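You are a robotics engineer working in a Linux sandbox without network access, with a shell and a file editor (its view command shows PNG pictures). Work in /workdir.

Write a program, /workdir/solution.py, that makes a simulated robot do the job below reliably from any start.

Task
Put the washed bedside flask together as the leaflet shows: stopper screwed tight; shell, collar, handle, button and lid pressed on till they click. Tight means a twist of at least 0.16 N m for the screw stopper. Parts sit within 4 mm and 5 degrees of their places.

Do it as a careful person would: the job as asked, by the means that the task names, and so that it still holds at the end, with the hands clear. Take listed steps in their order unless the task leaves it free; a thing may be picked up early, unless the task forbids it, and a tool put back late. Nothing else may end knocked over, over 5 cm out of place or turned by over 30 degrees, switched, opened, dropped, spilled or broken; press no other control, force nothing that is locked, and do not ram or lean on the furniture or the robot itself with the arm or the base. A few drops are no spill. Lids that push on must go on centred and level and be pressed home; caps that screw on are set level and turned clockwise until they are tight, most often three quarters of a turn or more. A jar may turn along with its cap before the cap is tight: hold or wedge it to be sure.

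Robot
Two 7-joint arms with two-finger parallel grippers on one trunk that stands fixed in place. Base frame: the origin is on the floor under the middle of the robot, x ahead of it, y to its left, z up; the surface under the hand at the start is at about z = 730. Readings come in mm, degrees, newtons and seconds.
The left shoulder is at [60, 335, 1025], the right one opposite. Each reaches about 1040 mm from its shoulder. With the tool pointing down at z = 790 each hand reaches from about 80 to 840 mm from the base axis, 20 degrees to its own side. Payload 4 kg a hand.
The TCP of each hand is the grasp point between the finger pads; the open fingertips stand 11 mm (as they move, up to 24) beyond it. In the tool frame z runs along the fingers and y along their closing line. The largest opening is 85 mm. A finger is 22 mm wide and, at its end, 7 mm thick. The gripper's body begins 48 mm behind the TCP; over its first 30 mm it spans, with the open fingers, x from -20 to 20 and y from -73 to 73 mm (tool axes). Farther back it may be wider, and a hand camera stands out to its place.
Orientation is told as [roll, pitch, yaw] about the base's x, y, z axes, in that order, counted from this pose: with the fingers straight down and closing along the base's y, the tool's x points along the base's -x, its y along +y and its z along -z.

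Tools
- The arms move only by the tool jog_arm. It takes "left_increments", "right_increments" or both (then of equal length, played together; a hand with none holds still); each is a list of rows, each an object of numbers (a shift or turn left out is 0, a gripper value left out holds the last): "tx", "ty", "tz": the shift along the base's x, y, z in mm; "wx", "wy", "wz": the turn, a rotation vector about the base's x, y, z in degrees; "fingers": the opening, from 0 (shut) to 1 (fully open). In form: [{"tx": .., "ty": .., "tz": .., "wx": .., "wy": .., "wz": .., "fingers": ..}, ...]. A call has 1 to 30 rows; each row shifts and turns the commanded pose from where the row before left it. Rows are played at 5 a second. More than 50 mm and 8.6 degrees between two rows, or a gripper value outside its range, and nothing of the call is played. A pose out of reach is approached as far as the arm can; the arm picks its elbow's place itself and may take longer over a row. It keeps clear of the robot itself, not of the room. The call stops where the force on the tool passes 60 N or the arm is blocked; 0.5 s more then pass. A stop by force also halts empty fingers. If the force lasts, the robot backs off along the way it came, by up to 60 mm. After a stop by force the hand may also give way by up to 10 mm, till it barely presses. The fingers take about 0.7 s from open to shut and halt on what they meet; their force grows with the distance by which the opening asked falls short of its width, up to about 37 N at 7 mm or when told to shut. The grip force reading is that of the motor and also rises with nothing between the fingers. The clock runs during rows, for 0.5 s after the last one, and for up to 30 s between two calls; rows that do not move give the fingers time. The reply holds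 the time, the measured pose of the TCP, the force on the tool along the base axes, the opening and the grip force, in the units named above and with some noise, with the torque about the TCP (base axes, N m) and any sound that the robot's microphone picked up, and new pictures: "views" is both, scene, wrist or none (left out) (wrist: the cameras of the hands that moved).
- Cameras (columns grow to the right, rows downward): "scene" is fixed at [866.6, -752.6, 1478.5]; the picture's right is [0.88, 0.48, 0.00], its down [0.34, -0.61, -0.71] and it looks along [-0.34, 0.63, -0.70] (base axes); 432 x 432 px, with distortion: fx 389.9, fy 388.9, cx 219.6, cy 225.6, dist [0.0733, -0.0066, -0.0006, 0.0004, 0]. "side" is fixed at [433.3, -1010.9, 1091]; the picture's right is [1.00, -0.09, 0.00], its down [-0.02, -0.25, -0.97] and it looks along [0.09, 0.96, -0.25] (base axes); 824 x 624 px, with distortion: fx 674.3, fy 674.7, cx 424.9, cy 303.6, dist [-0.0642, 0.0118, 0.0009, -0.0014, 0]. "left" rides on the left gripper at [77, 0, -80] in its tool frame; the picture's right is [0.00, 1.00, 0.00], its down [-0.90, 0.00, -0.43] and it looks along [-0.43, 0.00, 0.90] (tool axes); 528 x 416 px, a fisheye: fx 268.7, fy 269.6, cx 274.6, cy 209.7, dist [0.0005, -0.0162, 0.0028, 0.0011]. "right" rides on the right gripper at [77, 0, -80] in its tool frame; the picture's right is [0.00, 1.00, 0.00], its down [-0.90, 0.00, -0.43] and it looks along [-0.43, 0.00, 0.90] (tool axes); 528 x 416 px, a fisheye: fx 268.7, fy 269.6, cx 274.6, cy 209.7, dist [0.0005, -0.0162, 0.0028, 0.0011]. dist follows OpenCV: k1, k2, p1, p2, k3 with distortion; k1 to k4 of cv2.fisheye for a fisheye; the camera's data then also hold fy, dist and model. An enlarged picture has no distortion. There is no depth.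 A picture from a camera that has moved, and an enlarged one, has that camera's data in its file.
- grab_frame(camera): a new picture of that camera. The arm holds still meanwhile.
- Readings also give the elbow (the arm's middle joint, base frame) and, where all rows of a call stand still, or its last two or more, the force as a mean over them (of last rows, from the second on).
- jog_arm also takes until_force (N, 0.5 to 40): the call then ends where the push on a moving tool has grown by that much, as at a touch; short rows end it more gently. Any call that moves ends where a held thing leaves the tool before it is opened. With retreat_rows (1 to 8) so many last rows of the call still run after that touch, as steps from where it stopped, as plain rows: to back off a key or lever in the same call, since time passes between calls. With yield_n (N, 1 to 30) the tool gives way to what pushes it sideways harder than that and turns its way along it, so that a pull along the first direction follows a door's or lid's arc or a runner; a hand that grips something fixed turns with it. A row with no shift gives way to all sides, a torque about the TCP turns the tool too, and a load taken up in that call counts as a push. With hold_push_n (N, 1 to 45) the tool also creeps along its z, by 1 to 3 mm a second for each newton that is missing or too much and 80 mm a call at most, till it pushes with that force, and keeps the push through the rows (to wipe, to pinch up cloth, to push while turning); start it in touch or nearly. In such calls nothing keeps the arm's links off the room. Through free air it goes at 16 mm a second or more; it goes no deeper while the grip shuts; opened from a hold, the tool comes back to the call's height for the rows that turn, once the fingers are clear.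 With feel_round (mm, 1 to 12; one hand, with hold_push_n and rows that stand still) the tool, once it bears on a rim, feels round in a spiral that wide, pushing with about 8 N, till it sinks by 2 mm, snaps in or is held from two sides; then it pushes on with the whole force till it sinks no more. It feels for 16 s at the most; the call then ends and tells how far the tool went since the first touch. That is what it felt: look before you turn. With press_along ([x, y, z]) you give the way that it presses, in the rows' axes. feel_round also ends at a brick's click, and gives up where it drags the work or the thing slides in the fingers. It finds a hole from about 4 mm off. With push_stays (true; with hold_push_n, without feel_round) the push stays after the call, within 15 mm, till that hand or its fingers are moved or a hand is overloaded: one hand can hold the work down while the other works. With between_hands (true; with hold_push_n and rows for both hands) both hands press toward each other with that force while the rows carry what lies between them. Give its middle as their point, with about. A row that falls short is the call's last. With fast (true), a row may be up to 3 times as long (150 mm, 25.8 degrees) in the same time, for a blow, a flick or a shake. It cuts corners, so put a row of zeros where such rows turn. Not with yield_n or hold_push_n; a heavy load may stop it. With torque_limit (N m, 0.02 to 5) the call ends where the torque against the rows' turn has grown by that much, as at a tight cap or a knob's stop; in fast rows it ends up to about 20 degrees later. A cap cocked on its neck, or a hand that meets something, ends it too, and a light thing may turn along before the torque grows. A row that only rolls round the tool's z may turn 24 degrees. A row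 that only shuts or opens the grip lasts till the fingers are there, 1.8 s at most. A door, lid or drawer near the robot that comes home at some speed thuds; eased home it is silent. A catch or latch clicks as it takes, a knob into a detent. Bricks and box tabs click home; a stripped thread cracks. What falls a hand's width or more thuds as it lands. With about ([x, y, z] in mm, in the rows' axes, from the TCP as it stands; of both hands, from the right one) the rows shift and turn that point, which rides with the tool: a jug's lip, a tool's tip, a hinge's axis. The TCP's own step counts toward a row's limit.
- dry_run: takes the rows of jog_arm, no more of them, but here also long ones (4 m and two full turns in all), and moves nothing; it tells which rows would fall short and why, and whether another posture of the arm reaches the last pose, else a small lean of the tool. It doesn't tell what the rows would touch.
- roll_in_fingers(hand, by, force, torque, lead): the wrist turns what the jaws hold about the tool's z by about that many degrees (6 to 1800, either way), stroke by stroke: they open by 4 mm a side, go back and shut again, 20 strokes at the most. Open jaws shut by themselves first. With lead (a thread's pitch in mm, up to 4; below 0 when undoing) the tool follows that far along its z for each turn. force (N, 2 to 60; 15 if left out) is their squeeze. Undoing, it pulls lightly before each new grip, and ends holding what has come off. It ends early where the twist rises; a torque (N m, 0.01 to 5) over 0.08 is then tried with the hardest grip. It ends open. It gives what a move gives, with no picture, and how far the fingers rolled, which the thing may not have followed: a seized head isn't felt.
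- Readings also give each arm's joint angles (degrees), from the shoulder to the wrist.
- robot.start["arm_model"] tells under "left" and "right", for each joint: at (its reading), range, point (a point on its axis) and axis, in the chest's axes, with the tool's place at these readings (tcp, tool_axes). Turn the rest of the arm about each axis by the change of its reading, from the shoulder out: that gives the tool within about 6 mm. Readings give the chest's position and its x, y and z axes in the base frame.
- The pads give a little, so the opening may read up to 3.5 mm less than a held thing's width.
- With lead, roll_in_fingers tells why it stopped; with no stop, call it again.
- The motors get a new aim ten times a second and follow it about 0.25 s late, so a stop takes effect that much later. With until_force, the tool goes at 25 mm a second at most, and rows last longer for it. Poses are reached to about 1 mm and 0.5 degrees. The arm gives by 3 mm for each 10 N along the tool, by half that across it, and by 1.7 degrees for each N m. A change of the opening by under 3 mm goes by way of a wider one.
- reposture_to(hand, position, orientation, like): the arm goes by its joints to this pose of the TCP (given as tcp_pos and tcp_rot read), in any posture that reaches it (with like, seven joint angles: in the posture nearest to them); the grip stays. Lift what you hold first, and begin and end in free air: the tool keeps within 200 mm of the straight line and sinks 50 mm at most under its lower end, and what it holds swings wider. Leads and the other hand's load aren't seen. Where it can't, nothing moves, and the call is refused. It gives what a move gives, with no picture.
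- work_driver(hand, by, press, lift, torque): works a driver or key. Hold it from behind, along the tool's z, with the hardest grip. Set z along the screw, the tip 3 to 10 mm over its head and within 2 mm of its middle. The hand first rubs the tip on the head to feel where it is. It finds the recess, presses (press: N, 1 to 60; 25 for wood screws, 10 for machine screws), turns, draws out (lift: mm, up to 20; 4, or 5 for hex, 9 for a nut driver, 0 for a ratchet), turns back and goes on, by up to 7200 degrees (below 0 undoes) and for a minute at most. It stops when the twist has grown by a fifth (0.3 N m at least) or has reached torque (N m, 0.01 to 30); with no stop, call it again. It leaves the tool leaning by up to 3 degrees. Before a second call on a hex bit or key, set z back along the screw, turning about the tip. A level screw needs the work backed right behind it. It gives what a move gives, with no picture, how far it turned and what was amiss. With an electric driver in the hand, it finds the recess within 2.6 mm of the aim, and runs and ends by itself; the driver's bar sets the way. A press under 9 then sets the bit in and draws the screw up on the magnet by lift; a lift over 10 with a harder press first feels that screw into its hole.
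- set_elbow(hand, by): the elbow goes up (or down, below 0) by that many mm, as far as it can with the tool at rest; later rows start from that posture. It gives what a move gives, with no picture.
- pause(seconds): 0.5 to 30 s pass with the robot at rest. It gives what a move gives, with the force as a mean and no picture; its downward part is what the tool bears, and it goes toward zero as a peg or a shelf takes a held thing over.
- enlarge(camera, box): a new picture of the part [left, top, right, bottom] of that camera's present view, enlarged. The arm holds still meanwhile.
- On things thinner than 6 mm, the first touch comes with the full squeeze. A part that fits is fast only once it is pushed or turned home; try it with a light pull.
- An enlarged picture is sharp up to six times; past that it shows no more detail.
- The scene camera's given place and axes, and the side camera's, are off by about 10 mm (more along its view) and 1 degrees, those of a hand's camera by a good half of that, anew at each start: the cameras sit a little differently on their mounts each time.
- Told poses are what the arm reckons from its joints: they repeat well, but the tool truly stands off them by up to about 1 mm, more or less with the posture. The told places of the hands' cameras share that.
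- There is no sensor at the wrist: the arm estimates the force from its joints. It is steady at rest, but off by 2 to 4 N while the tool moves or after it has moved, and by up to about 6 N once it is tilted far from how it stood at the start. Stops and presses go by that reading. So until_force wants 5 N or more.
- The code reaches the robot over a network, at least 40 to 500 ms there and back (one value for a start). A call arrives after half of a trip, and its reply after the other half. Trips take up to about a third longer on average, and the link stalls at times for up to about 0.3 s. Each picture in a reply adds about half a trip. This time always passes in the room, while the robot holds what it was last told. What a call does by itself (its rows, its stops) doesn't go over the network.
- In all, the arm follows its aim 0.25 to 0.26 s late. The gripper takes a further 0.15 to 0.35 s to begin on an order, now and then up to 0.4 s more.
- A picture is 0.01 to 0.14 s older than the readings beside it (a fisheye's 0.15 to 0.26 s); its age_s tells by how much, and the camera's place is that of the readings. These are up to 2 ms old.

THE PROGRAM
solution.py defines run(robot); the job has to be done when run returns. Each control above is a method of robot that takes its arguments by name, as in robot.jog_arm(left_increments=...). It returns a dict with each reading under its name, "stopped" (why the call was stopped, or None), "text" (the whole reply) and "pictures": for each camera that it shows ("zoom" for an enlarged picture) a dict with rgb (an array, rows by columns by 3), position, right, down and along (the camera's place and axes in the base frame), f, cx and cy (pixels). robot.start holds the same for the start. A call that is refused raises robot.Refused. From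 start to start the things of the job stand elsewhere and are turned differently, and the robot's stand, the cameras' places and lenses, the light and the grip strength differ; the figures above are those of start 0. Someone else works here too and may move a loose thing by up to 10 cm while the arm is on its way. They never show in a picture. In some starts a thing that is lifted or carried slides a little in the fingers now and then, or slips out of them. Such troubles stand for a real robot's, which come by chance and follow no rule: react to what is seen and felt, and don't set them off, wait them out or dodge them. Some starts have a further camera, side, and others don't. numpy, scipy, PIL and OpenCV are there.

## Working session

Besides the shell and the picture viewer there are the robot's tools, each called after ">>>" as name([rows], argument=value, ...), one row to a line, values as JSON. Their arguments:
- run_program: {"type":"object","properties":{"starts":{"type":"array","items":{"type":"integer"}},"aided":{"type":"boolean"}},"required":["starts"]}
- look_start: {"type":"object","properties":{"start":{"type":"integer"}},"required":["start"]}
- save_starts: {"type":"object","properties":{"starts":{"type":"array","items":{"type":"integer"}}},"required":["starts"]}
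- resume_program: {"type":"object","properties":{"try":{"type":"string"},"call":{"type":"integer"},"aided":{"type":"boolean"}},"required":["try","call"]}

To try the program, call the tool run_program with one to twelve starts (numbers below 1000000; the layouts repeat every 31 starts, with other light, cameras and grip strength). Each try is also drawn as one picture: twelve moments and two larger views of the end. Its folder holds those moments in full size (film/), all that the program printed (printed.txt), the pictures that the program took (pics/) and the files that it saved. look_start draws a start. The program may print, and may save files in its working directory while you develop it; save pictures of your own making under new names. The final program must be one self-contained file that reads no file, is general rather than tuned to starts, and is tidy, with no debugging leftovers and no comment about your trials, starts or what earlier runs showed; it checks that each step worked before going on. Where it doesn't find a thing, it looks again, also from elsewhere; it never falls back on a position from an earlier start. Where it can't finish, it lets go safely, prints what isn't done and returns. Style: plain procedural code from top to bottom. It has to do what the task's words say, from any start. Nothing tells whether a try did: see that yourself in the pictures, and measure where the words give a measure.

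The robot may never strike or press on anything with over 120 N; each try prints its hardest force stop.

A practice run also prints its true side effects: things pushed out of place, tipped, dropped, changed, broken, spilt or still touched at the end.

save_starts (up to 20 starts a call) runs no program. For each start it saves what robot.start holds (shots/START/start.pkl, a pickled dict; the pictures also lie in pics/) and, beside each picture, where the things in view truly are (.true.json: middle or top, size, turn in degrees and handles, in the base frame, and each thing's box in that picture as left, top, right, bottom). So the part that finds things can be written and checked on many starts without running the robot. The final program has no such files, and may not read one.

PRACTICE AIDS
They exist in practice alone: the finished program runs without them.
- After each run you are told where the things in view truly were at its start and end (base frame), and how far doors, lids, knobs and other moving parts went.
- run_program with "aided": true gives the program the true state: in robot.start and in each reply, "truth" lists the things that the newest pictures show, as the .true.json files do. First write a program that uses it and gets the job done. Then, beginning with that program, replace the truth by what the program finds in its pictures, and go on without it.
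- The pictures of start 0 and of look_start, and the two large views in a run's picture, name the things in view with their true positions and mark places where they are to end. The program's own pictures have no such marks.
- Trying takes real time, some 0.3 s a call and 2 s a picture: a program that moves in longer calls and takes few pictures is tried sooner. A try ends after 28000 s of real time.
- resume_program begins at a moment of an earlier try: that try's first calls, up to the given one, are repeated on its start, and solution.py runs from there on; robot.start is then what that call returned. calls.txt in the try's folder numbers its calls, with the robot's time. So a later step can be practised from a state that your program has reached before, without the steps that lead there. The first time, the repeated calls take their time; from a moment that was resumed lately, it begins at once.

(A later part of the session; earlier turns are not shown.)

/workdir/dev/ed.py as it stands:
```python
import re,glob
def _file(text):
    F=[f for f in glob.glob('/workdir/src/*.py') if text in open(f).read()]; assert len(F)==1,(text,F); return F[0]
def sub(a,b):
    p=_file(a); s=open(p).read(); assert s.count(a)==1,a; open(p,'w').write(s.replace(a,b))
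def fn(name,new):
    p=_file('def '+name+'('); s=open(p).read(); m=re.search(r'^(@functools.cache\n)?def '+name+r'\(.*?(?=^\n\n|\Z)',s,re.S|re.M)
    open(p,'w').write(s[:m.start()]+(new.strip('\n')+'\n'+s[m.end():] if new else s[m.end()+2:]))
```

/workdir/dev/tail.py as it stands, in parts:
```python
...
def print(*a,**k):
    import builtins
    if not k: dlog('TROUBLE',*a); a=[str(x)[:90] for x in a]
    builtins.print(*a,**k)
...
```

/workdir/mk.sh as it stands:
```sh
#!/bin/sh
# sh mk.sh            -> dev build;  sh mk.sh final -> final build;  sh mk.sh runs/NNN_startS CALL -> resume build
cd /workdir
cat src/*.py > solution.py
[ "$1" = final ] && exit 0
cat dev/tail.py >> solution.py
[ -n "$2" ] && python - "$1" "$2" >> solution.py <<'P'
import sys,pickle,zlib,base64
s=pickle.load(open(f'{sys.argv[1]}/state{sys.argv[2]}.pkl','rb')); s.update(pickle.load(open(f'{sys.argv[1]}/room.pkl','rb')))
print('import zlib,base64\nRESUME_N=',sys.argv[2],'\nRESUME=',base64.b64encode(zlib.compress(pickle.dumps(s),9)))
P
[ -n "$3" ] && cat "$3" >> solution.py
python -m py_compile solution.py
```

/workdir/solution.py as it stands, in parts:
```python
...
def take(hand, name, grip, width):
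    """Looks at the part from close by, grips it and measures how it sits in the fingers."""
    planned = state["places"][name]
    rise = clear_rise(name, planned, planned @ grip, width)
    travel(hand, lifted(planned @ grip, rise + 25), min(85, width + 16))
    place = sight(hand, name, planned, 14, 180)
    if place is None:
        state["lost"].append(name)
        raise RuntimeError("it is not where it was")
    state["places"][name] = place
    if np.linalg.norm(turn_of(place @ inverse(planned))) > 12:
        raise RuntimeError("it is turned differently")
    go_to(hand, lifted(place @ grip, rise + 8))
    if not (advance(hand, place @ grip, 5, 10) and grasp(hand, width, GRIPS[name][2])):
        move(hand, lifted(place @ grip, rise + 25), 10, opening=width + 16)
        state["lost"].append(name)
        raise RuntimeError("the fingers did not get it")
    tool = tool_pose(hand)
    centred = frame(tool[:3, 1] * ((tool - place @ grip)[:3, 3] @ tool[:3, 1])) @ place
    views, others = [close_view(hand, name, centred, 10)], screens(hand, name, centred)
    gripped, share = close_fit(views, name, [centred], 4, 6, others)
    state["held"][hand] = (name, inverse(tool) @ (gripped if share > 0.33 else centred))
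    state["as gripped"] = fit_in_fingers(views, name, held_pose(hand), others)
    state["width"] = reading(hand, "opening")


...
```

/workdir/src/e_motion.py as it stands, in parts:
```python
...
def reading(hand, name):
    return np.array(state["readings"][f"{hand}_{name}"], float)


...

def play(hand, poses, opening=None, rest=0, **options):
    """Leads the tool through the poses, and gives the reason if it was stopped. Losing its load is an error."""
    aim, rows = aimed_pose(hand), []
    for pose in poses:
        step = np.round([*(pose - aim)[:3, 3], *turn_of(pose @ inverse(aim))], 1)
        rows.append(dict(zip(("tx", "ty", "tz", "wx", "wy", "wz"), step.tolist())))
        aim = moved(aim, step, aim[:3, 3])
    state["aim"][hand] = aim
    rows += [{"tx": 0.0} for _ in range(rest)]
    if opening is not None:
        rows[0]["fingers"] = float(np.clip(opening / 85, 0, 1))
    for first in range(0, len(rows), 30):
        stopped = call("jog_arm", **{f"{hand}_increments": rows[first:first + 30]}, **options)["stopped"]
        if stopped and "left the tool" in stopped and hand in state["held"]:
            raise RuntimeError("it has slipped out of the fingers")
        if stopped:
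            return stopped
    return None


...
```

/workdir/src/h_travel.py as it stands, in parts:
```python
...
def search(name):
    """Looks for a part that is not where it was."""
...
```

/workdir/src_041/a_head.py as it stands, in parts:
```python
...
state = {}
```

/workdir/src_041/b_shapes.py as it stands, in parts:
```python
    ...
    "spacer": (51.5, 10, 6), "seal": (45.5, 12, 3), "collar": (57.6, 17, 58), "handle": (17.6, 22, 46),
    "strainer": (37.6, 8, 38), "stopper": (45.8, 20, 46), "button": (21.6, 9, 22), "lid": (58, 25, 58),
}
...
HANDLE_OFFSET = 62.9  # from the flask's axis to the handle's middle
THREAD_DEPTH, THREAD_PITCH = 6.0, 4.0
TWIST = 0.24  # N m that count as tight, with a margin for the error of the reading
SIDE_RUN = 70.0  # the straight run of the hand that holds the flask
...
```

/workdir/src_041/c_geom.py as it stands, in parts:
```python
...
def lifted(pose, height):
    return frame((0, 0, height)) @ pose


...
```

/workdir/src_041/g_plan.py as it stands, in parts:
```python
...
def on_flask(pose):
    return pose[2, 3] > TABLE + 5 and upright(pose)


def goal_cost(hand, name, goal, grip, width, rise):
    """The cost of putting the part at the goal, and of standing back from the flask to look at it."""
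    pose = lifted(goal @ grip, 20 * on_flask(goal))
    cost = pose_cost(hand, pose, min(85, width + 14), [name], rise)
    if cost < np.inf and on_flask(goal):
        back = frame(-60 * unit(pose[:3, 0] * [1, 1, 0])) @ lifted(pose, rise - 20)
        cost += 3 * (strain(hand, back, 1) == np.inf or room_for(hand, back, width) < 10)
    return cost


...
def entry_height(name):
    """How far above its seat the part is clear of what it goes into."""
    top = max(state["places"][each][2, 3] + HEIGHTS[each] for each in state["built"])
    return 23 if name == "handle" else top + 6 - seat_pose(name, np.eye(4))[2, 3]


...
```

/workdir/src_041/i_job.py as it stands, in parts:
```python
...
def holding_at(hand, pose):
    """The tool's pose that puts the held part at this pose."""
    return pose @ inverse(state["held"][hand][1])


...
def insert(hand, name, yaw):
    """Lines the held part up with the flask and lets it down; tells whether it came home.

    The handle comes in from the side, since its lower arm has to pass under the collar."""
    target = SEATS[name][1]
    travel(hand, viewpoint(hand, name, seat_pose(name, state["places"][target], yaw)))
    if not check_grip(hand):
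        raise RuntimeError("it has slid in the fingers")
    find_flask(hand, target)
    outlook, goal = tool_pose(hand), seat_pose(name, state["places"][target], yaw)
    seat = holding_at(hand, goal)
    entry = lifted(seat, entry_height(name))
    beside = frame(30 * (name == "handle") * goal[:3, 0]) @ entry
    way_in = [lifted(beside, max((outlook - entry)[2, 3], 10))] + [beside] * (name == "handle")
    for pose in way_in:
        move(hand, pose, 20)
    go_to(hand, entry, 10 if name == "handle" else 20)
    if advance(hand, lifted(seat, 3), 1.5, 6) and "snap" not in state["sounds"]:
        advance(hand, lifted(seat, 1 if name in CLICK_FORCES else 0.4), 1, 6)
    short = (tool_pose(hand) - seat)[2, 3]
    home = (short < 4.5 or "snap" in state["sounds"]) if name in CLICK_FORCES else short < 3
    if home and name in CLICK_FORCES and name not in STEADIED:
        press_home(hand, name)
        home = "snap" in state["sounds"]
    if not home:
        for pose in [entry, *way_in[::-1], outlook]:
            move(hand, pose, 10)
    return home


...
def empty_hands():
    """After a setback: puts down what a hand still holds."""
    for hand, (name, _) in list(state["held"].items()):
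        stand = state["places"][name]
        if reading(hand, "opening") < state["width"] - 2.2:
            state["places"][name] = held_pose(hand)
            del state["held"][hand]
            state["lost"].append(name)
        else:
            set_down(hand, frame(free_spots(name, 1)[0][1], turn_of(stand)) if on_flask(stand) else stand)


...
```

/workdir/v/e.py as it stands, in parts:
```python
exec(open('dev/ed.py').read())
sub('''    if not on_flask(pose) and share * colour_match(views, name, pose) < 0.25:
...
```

```bash
cd /workdir; python - <<'P'
import re,glob,collections
res=collections.defaultdict(list)
for f in sorted(glob.glob('runs/0[34]*_start*/dev.txt')):
    if f[5:8] in('032',): continue
    cur=None
    for l in open(f):
        m=re.search(r'PLAN (\w+) \S+ \w+ tilt (\S+) goal \[\s*\S+\s+\S+\s+(\S+?)\s*\]',l)
        if m: cur=dict(n=m[1],t=float(m[2]),ops=[],fl=float(m[3])>738,out=''); res[m[1]].append(cur); continue
        if cur is None: continue
        if '=====' in l: cur=None; continue
        m=re.search(r' op (\S+) (\S+)',l)
        if m and float(m[2])>8 and not cur.get('done'): cur['ops'].append(float(m[1]))
        if 'GRIP' in l: cur['done']=1; cur['out']+='S' if 'SLID' in l else ''
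        if 'TROUBLE' in l and 'left the tool' in l: cur['out']+='OUT'
for n,L in res.items():
    by=collections.defaultdict(list)
    for c in L:
        if c['fl'] and len(c['ops'])>1: by[c['t']].append(c)
    print(n)
    for t in sorted(by):
        d=[c['ops'][0]-c['ops'][-1] for c in by[t] if 'OUT' not in c['out']]
        print('   tilt',t,'n',len(by[t]),'first %.1f..%.1f'%(min(c['ops'][0] for c in by[t]),max(c['ops'][0] for c in by[t])),'max shrink %.1f'%max(d+[0]),'slid',sum('S' in c['out'] for c in by[t]),'out',sum('OUT' in c['out'] for c in by[t]))
P
```

```text
foot
   tilt 45.0 n 1 first 77.6..77.6 max shrink 0.0 slid 0 out 0
cushion
   tilt -85.0 n 1 first 41.9..41.9 max shrink 0.3 slid 0 out 0
   tilt -75.0 n 2 first 41.1..41.6 max shrink 0.0 slid 1 out 0
   tilt -55.0 n 2 first 41.2..42.0 max shrink 0.0 slid 2 out 0
   tilt -10.0 n 1 first 41.9..41.9 max shrink 0.0 slid 0 out 0
   tilt 0.0 n 49 first 41.1..42.2 max shrink 0.6 slid 2 out 0
   tilt 10.0 n 5 first 41.0..42.0 max shrink 0.4 slid 0 out 0
   tilt 20.0 n 17 first 41.0..42.2 max shrink 0.0 slid 0 out 0
   tilt 30.0 n 1 first 42.0..42.0 max shrink 0.0 slid 0 out 0
   tilt 35.0 n 2 first 41.6..41.6 max shrink 0.0 slid 0 out 0
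   tilt 65.0 n 2 first 41.2..41.6 max shrink 0.0 slid 0 out 0
shell
   tilt 0.0 n 67 first 69.9..71.8 max shrink 0.9 slid 3 out 0
   tilt 10.0 n 3 first 71.5..71.7 max shrink 0.6 slid 0 out 0
   tilt 20.0 n 3 first 70.5..70.8 max shrink 0.0 slid 0 out 0
liner
   tilt 0.0 n 43 first 37.1..38.1 max shrink 1.0 slid 1 out 0
   tilt 10.0 n 20 first 37.2..38.1 max shrink 0.0 slid 0 out 0
   tilt 20.0 n 3 first 38.0..38.1 max shrink 0.0 slid 0 out 0
   tilt 30.0 n 3 first 38.0..38.1 max shrink 0.0 slid 0 out 0
   tilt 40.0 n 3 first 37.6..37.6 max shrink 0.0 slid 1 out 0
spacer
   tilt 0.0 n 61 first 50.8..52.1 max shrink 0.5 slid 0 out 0
   tilt 10.0 n 9 first 51.1..51.8 max shrink 0.0 slid 0 out 0
seal
   tilt 0.0 n 29 first 44.7..45.6 max shrink 0.4 slid 0 out 0
   tilt 10.0 n 3 first 44.8..45.6 max shrink 0.0 slid 0 out 0
   tilt 20.0 n 3 first 45.5..45.6 max shrink 0.3 slid 0 out 0
   tilt 30.0 n 1 first 45.1..45.1 max shrink 0.0 slid 0 out 0
collar
   tilt -35.0 n 1 first 78.0..78.0 max shrink 0.5 slid 0 out 0
   tilt 0.0 n 32 first 57.2..58.1 max shrink 0.5 slid 0 out 2
   tilt 10.0 n 8 first 57.6..58.1 max shrink 0.4 slid 1 out 0
   tilt 20.0 n 15 first 57.4..58.1 max shrink 0.8 slid 1 out 1
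   tilt 30.0 n 13 first 57.6..58.1 max shrink 0.0 slid 0 out 1
   tilt 40.0 n 6 first 58.0..58.1 max shrink 58.1 slid 0 out 0
   tilt 50.0 n 2 first 58.1..58.1 max shrink 0.0 slid 0 out 0
handle
   tilt -65.0 n 1 first 18.1..18.1 max shrink 0.0 slid 0 out 0
   tilt -10.0 n 6 first 17.9..18.1 max shrink 0.0 slid 0 out 0
   tilt 0.0 n 55 first 17.8..18.1 max shrink 0.0 slid 3 out 0
   tilt 10.0 n 1 first 17.9..17.9 max shrink 0.0 slid 0 out 0
   tilt 30.0 n 10 first 17.8..18.1 max shrink 0.0 slid 4 out 1
   tilt 40.0 n 6 first 17.9..18.1 max shrink 0.0 slid 4 out 1
   tilt 50.0 n 1 first 17.9..17.9 max shrink 0.0 slid 0 out 0
strainer
   tilt 0.0 n 50 first 36.3..68.0 max shrink 1.0 slid 0 out 1
   tilt 10.0 n 6 first 36.8..37.3 max shrink 0.0 slid 0 out 0
   tilt 20.0 n 8 first 36.0..37.6 max shrink 0.5 slid 0 out 1
   tilt 30.0 n 2 first 36.8..37.2 max shrink 0.0 slid 0 out 0
   tilt 35.0 n 1 first 36.8..36.8 max shrink 0.0 slid 0 out 0
   tilt 40.0 n 4 first 36.8..37.6 max shrink 0.9 slid 1 out 1
   tilt 50.0 n 2 first 36.3..36.4 max shrink 0.0 slid 0 out 1
stopper
   tilt -10.0 n 8 first 45.2..45.6 max shrink 0.0 slid 1 out 0
   tilt 0.0 n 55 first 45.1..45.6 max shrink 45.6 slid 1 out 1
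   tilt 10.0 n 4 first 45.4..45.5 max shrink 0.0 slid 0 out 0
   tilt 30.0 n 1 first 45.2..45.2 max shrink 0.0 slid 0 out 0
   tilt 40.0 n 1 first 45.6..45.6 max shrink 0.0 slid 0 out 0
button
   tilt -10.0 n 1 first 21.8..21.8 max shrink 0.0 slid 0 out 0
   tilt 0.0 n 49 first 21.6..22.1 max shrink 0.4 slid 0 out 2
   tilt 10.0 n 8 first 21.5..22.1 max shrink 0.0 slid 0 out 0
   tilt 20.0 n 1 first 22.0..22.0 max shrink 0.0 slid 0 out 0
   tilt 30.0 n 8 first 21.6..21.6 max shrink 0.0 slid 5 out 0
   tilt 40.0 n 5 first 22.0..22.1 max shrink 0.0 slid 0 out 0
   tilt 45.0 n 1 first 22.1..22.1 max shrink 0.0 slid 0 out 0
lid
   tilt -85.0 n 1 first 57.7..57.7 max shrink 0.0 slid 0 out 0
   tilt -10.0 n 4 first 57.1..58.1 max shrink 0.0 slid 0 out 0
   tilt 0.0 n 35 first 57.0..58.1 max shrink 0.7 slid 0 out 0
   tilt 10.0 n 8 first 57.2..58.0 max shrink 0.0 slid 0 out 0
   tilt 20.0 n 12 first 57.0..58.1 max shrink 0.5 slid 0 out 1
   tilt 30.0 n 6 first 57.1..58.1 max shrink 0.0 slid 1 out 0
   tilt 40.0 n 2 first 57.6..57.7 max shrink 0.0 slid 0 out 0
```

```bash
cd /workdir; export OPENBLAS_NUM_THREADS=1; python - <<'P'
exec(open('dev/ed.py').read())
sub('''"strainer": (37.6, 8, 38)''','''"strainer": (37.6, 16, 38)''')
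sub('''THREAD_DEPTH, THREAD_PITCH = 6.0, 4.0
''','''STRAINER_SLIDE = 8.0  # the strainer is let go this far above its seat, since the fingers can't follow into the neck
THREAD_DEPTH, THREAD_PITCH = 6.0, 4.0
''')
sub('''    seat = holding_at(hand, goal)
    entry = lifted(seat, entry_height(name))
''','''    entry = lifted(holding_at(hand, goal), entry_height(name))
    seat = lifted(holding_at(hand, goal), STRAINER_SLIDE * (name == "strainer"))
''')
sub('''        if stopped and "left the tool" in stopped and hand in state["held"]:
''','''        if hand in state["held"] and (fingers_empty(hand) or "left the tool" in str(stopped)):
''')
sub('''def play(hand''','''def fingers_empty(hand):
    """Tells whether the fingers have shut past the width of the part that they had gripped."""
    return reading(hand, "opening") < state["width"] - 2.2


def play(hand''')
sub('''        if reading(hand, "opening") < state["width"] - 2.2:
            state["places"]''','''        if fingers_empty(hand):
            state["places"]''')
sub('''    pose = lifted(goal @ grip, 20 * on_flask(goal))
    cost = pose_cost''','''    pose = lifted(goal @ grip, (20 + STRAINER_SLIDE * (name == "strainer")) * on_flask(goal))
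    cost = pose_cost''')
P
diff -r src src_041; sh mk.sh; awk 'length>120' src/*.py; sed -n 1,200p dev/mock.py | head -70
python - <<'P'
# how far does the opening shrink while a part is held (no loss), over all logged runs?
import re,glob,collections
mx=collections.defaultdict(list)
for f in sorted(glob.glob('runs/0[34]*_start*/dev.txt')):
    cur=None
    for l in open(f):
        m=re.search(r'PLAN (\w+) ',l)
        if m: cur=dict(n=m[1],w=None,d=0,f=f); mx[m[1]].append(cur); continue
        if cur is None: continue
        if '=====' in l: cur=None; continue
        m=re.search(r' op (\S+) (\S+)',l)
        if m:
            op,g=float(m[1]),float(m[2])
            if cur['w'] is None and g>3.5: cur['w']=op
            elif cur['w'] is not None and 'left the tool' not in l: cur['d']=max(cur['d'],cur['w']-op)
for n,L in mx.items(): print(n,[(round(c['d'],1),c['f'][5:-8]) for c in sorted(L,key=lambda c:-c['d'])[:4]])
P
```

```text
diff -r src/b_shapes.py src_041/b_shapes.py
56c56
<     "strainer": (37.6, 16, 38), "stopper": (45.8, 20, 46), "button": (21.6, 9, 22), "lid": (58, 25, 58),
---
>     "strainer": (37.6, 8, 38), "stopper": (45.8, 20, 46), "button": (21.6, 9, 22), "lid": (58, 25, 58),
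100d99
< STRAINER_SLIDE = 8.0  # the strainer is let go this far above its seat, since the fingers can't follow into the neck
diff -r src/e_motion.py src_041/e_motion.py
64,68d63
< def fingers_empty(hand):
<     """Tells whether the fingers have shut past the width of the part that they had gripped."""
<     return reading(hand, "opening") < state["width"] - 2.2
< 
< 
70c65
<     """Leads the tool through the poses, and gives the reason if it was stopped. Losing its load is an error."""
---
>     """Leads the tool through the poses, and gives the reason if it was stopped."""
82,83d76
<         if hand in state["held"] and (fingers_empty(hand) or "left the tool" in str(stopped)):
<             raise RuntimeError("it has slipped out of the fingers")
diff -r src/g_plan.py src_041/g_plan.py
243c243
<     pose = lifted(goal @ grip, (20 + STRAINER_SLIDE * (name == "strainer")) * on_flask(goal))
---
>     pose = lifted(goal @ grip, 20 * on_flask(goal))
diff -r src/h_travel.py src_041/h_travel.py
59a60,61
>         if "left the tool" in stopped:
>             raise RuntimeError(stopped)
diff -r src/i_job.py src_041/i_job.py
178,179c178,179
<     entry = lifted(holding_at(hand, goal), entry_height(name))
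<     seat = lifted(holding_at(hand, goal), STRAINER_SLIDE * (name == "strainer"))
---
>     seat = holding_at(hand, goal)
>     entry = lifted(seat, entry_height(name))
366c366
<         if fingers_empty(hand):
---
>         if reading(hand, "opening") < state["width"] - 2.2:
exec(open('/workdir/dev/lib.py').read())
def room_of(s):
    if os.path.exists(f'dev/obst{s}.npy'): return np.load(f'dev/obst{s}.npy')
    H=np.zeros(np.multiply(TILES,TILE//STEP)); G=np.dstack([*np.indices(H.shape)*STEP,0*H])+CORNER
    for n,t in TRUTH[s].items():
        k=n.split()[-1]
        if k in('leaflet','bottle','dish'):
            L=apply(inverse(frame(t['centre'],(0,0,t['yaw']))),G); m=(abs(L[...,0])<t['size'][0]/2)&(abs(L[...,1])<t['size'][1]/2)
            H[m]=((L[...,1]/193+.5)*265)[m] if k=='leaflet' else t['size'][2]
    return H
T={}
tool_pose=lambda h:T[h]
def go(h,p,op):
    t=time.time(); r=route(h,T[h],p,op)
    if r and os.environ.get('V'):
        L=load_points(h,op); W=[T[h],*r]
        print(' ',h[0],state['held'].get(h,'-')[0][:4],f'{time.time()-t:.1f}s',len(r),'step',round(max(np.linalg.norm((b-a)[:3,3]) for a,b in zip(W,r))),'room',round(min(room_for(h,w,op) for w in r)),*[round((apply(w,L)[:,2].min()-730)/10) for w in r[::2]]*(h in state['held']),end=';')
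    T[h]=p; return '' if r else '!route'
rng=np.random.default_rng(int(sys.argv[1])); 
for s in map(int,sys.argv[2:]):
    t=time.time(); P=true_poses(s)
    for n in P: P[n]=frame(P[n][:3,3],(0,0,(heading(P[n][:,0]) if sys.argv[1]=='0' else rng.uniform(0,360))*(n in BOXES)))
    state.update(places=P,held={},built=['foot'],working='right',shifted=set(),shunned={h:[] for h in SIDES}); state.update(heights=room_of(s).copy(),table=cv2.convexHull(np.float32([p[:2,3] for p in P.values()])),known=[p[h][:2] for p in (SHOULDERS,PARKING) for h in SIDES]+[np.array([o[0]-60.,k*o[1]]) for o in OUTLOOKS for k in(1,-1)]); map_room()
    home={h:hand_pose(PARKING[h],bearing(h,PARKING[h])+180) for h in SIDES}; T.update(home); out=[]
    for n in PARTS:
        for k in range(3):
            c,h,grip,w,goal=plan_step(n)
            if n=='foot':
                stay=spot_costs(n,P[n][None,:3,3])[0][0]; out.append(f'stay{stay:.1f}/{c:.1f}')
                if stay<c+.7: break
            if c==np.inf: out.append(n.upper()+'-FAIL'); break
            e=''
            if h!=state['working']: o=state['working']; e+=go(o,home[o],60); state['working']=h
            e+=go(h,lifted(P[n]@grip,GRIPS[n][1]+25),min(85,w+16)); T[h]=P[n]@grip; state['held'][h]=(n,inverse(grip))
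            fl=goal[2,3]>735
            state['readings']={h+'_opening':w}
            try: e+=go(h,viewpoint(h,n,goal) if fl else lifted(goal@grip,30),w)
            except RuntimeError: e+='!view'
            state['held']={}; T[h]=goal@grip; P[n]=goal
            tl=np.degrees(np.arcsin(grip[2,0]))
            if abs(tl)>35 or c>2.5 or e or not fl: out.append(f"{n[:3]}{'' if fl else '>T'}:{h[0]}{tl:.0f},{c:.1f}{e}")
            state['shifted'].add(n)
            if fl or n=='foot': break
        if c==np.inf and n!='foot': P[n]=seat_pose(n,P[SEATS[n][1]],90)
        state['built'].append(n)
        if n in STEADIED:
            c,a,b,g=plan_fastening(n,STEADIED[n]); e=''
            if c<np.inf:
                p=P[STEADIED[n]]@g; e=go(b,home[b],30)+go(a,lifted(top_pose(a,n,P[n]),35),50)+go(b,backed(p,SIDE_RUN),85)+go(b,home[b],85); state['working']=a
            out.append(f"[{b[0]}{heading(p[:,2]):.0f},{c:.1f}{e}]" if c<np.inf else '[FAIL]')
    print(s,f'{time.time()-t:.0f}s',*out,flush=True)
foot [(0.9, '030_start2'), (0.4, '031_start8'), (0.3, '040_start126'), (0, '030_start0')]
cushion [(4.3, '030_start2'), (0.6, '033_start59'), (0.4, '030_start11'), (0.4, '033_start40')]
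shell [(0.9, '035_start113'), (0.8, '030_start4'), (0.8, '033_start44'), (0.8, '034_start62')]
liner [(1.0, '030_start25'), (0.3, '030_start27'), (0.3, '044_start157'), (0, '030_start0')]
spacer [(1.3, '032_start25'), (0.5, '031_start0'), (0.4, '031_start1'), (0.4, '030_start11')]
seal [(2.6, '032_start15'), (0.7, '032_start25'), (0.4, '031_start8'), (0.4, '030_start30')]
collar [(0.8, '044_start154'), (0.8, '044_start154'), (0.7, '030_start2'), (0.7, '035_start96')]
handle [(0.4, '032_start19'), (0.2, '033_start51'), (0.2, '033_start51'), (0.2, '033_start51')]
strainer [(36.9, '044_start157'), (1.0, '033_start37'), (0.7, '032_start29'), (0.5, '034_start82')]
stopper [(0.4, '033_start46'), (0.3, '030_start26'), (0, '030_start11'), (0, '030_start2')]
button [(2.4, '032_start26'), (0.5, '032_start15'), (0.4, '040_start125'), (0, '030_start11')]
lid [(0.7, '040_start120'), (0.5, '040_start125'), (0.4, '031_start24'), (0.4, '031_start3')]
```

```bash
cd /workdir; python - <<'P'
import re
for run,part in (('030_start2','cushion'),('032_start15','seal'),('032_start26','button')):
    L=open(f'runs/{run}/dev.txt').read().split('\n'); w=None; on=False; shown=False
    for i,l in enumerate(L):
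        if 'PLAN' in l: on=f'PLAN {part}' in l; w=None; s=i
        if '=====' in l: on=False
        m=re.search(r' op (\S+) (\S+)',l)
        if on and m:
            if w is None and float(m[2])>3.5: w=float(m[1])
            elif w and w-float(m[1])>2.2 and not shown:
                shown=True; print('==',run)
                for x in [L[s]]+L[i-3:i+6]: print(re.sub(r'J \[.*?\]|F \[.*?\] Tz \S+','',x)[:190])
P
```

```text
== 030_start2
[146 314s] PLAN cushion 0.1 left tilt 0.0 goal [436.6  41.6 742. ] -30.0
[151 324s]     jog l 3  [520.8, 278.6, 766.2] [0.0, 0.0, 104.9]  op 41.6 15.1 
[153 327s]     jog l 19  [486.4, 187.5, 951.6] [-0.2, 0.1, 90.7]  op 40.0 0.0  heard: thud stopped in row 10 (left hand): the held thing left the tool; the commanded pose is now the measured
[153 327s] TROUBLE cushion: stopped in row 10 (left hand): the held thing left the tool; the commanded pose is now the measured one
[154 329s]     jog l 11  [522.3, 284.2, 796.1] [-0.1, 0.0, 105.6]  op 37.3 0.0 
[155 329s] GRIP cushion SLID [0.12, 0.15, 0.16, 0.19] d [-0.  0.  0.] -0.0 err [-153.7  276.5   20.9] dyaw 0.0 tilt 90 z [722.0, 780.0]
[156 331s]     jog l 3  [521.4, 278.9, 782.1] [-0.1, 0.1, 105.1]  op 37.3 0.1 
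[157 334s]     jog l 14 {'until_force': 6} [521.0, 278.5, 760.7] [-0.1, 0.1, 105.1]  op 37.3 0.2 
[158 336s]     jog l 3  [521.3, 278.7, 761.4] [-0.1, 0.1, 105.1]  op 54.0 0.1 
[159 338s]     jog l 5  [521.6, 278.7, 801.7] [-0.1, 0.1, 105.1]  op 54.0 0.1 
== 032_start15
[254 815s] PLAN seal 4.8 right tilt -75.0 goal [548.4 -20.7 749.7] -75.0
[263 854s] GRIP seal firm [0.42, 0.4, 0.38, 0.33, 0.35] d [ 0.2  1.1 -0.7] 0.0 err [  13.1 -157.5   46.5] dyaw -0.0 tilt 0 z [730.0, 745.0]
[264 857s]     jog r 3  [549.0, -24.1, 782.0] [0.6, -14.7, -76.2]  op 44.9 8.4 
[265 861s]     jog r 15 {'until_force': 6} [549.2, -24.4, 765.8] [0.5, -15.1, -76.1]  op 46.5 0.0  stopped in row 15 (right hand): the force on the tool changed by as much as was asked; the 
[266 863s]     jog r 4 {'until_force': 6} [549.9, -24.7, 761.9] [0.5, -15.1, -76.1]  op 42.3 0.0 
[267 865s]     jog r 3  [549.7, -24.7, 761.7] [0.5, -15.1, -76.1]  op 57.5 0.0 
[268 867s]     jog r 7  [549.5, -24.9, 826.1] [0.5, -15.1, -76.1]  op 57.5 0.2 
[268 867s] ===== search seal
[269 871s]     jog r 12  [582.7, -6.1, 882.3] [-14.6, -2.5, -67.9]  op 85.1 0.1 
[271 876s]     jog r 18  [538.2, -33.9, 887.3] [0.2, 5.2, -147.7]  op 85.1 0.2 
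== 032_start26
[483 1418s] PLAN button 5.6 right tilt -35.0 goal [ 545.1 -181.   730. ] 60.0
[488 1457s]     jog r 6 {'until_force': 10} [539.8, 19.5, 760.8] [0.1, 24.6, -68.2]  op 37.2 0.0  hardest press of base, trunk or arm so far: 44 N
[489 1459s]     jog r 3  [539.9, 19.6, 760.9] [0.5, 24.5, -68.0]  op 24.9 35.0  hardest press of base, trunk or arm so far: 44 N
[491 1470s]     jog r 30  [590.0, -130.7, 853.8] [-26.0, -14.6, 132.4]  op 24.9 34.9  hardest press of base, trunk or arm so far: 44 N
[492 1474s]     jog r 14  [549.2, -187.9, 833.7] [-3.2, -37.9, 63.3]  op 22.5 35.4  hardest press of base, trunk or arm so far: 44 N stops so far: 1, the hardest at 70 N stopped in row 13 (r
[492 1474s] TROUBLE button stopped in row 13 (right hand): the force on the tool passed its limit at 70 N (the readings are from after the stop); the commanded pose is now the measured one
[492 1474s] ===== search button
[493 1477s]     jog r 14  [542.6, -181.1, 889.5] [-5.1, 0.8, 117.7]  op 85.2 0.1  heard: thud hardest press of base, trunk or arm so far: 44 N stops so far: 1, the hardest at 70 N
[494 1478s]     set r 0 {'by': 11.611059022200607} [542.6, -180.9, 889.7] [-5.1, 0.8, 117.7]  op 85.2 0.0  hardest press of base, trunk or arm so far: 44 N stops so far: 1, the hardest at 70
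[496 1482s]     jog r 15  [542.3, -180.6, 889.6] [0.3, 4.9, -162.2]  op 85.2 0.0  hardest press of base, trunk or arm so far: 44 N stops so far: 1, the hardest at 70 N
```

```bash
cd /workdir; export OPENBLAS_NUM_THREADS=1; python - <<'P'
exec(open('dev/ed.py').read())
sub('''    state["width"] = reading(hand, "opening")
''','''    state["width"] = min(width, reading(hand, "opening"))
''')
P
sh mk.sh final; (timeout 280 python dev/mock.py 0 2 8 17 > v/m1.txt 2>&1 & timeout 280 python dev/mock.py 0 1 28 3 > v/m2.txt 2>&1; wait); cat v/m1.txt v/m2.txt; python -m pyflakes solution.py 2>/dev/null | head
```

```text
2 58s stay3.2/0.5 foo>T:l0,0.5 col:r20,3.9 [r95,0.0] han>T:r40,2.8 str:l40,2.0 [r90,0.0] [r90,0.0]
8 74s stay4.6/0.5 foo>T:r0,0.5 col:r30,2.7 [r100,0.0] [r110,0.1] [r110,0.1]
17 46s stay5.6/1.5 foo>T:r10,1.5 col:r40,3.5 [l-110,0.1] [l-85,0.0] [l-85,0.0]
1 51s stay0.2/0.0 [r115,0.1] [r105,0.0] [r105,0.0]
28 68s stay0.7/0.3 col:r20,4.0 [l-90,0.0] han>T:r30,2.7 [l-110,0.1] [l-110,0.1]
3 31s stay0.3/0.1 sea:r0,2.5 [l-105,0.0] [r125,0.1] [r125,0.1]
```

```bash
cd /workdir; cp solution.py solution_045.py; rm -rf src_045; cp -r src src_045; tail -3 solution.py
```

```text
    undone += [f"{step.__name__} the {name}" for step, name in open_steps()]
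    undone += ["shut a joint that has popped open"] * (state["popped"] + state["unmended"] > 0)
    print("Not done: " + ", ".join(undone) if undone else "The flask is put together.")
```

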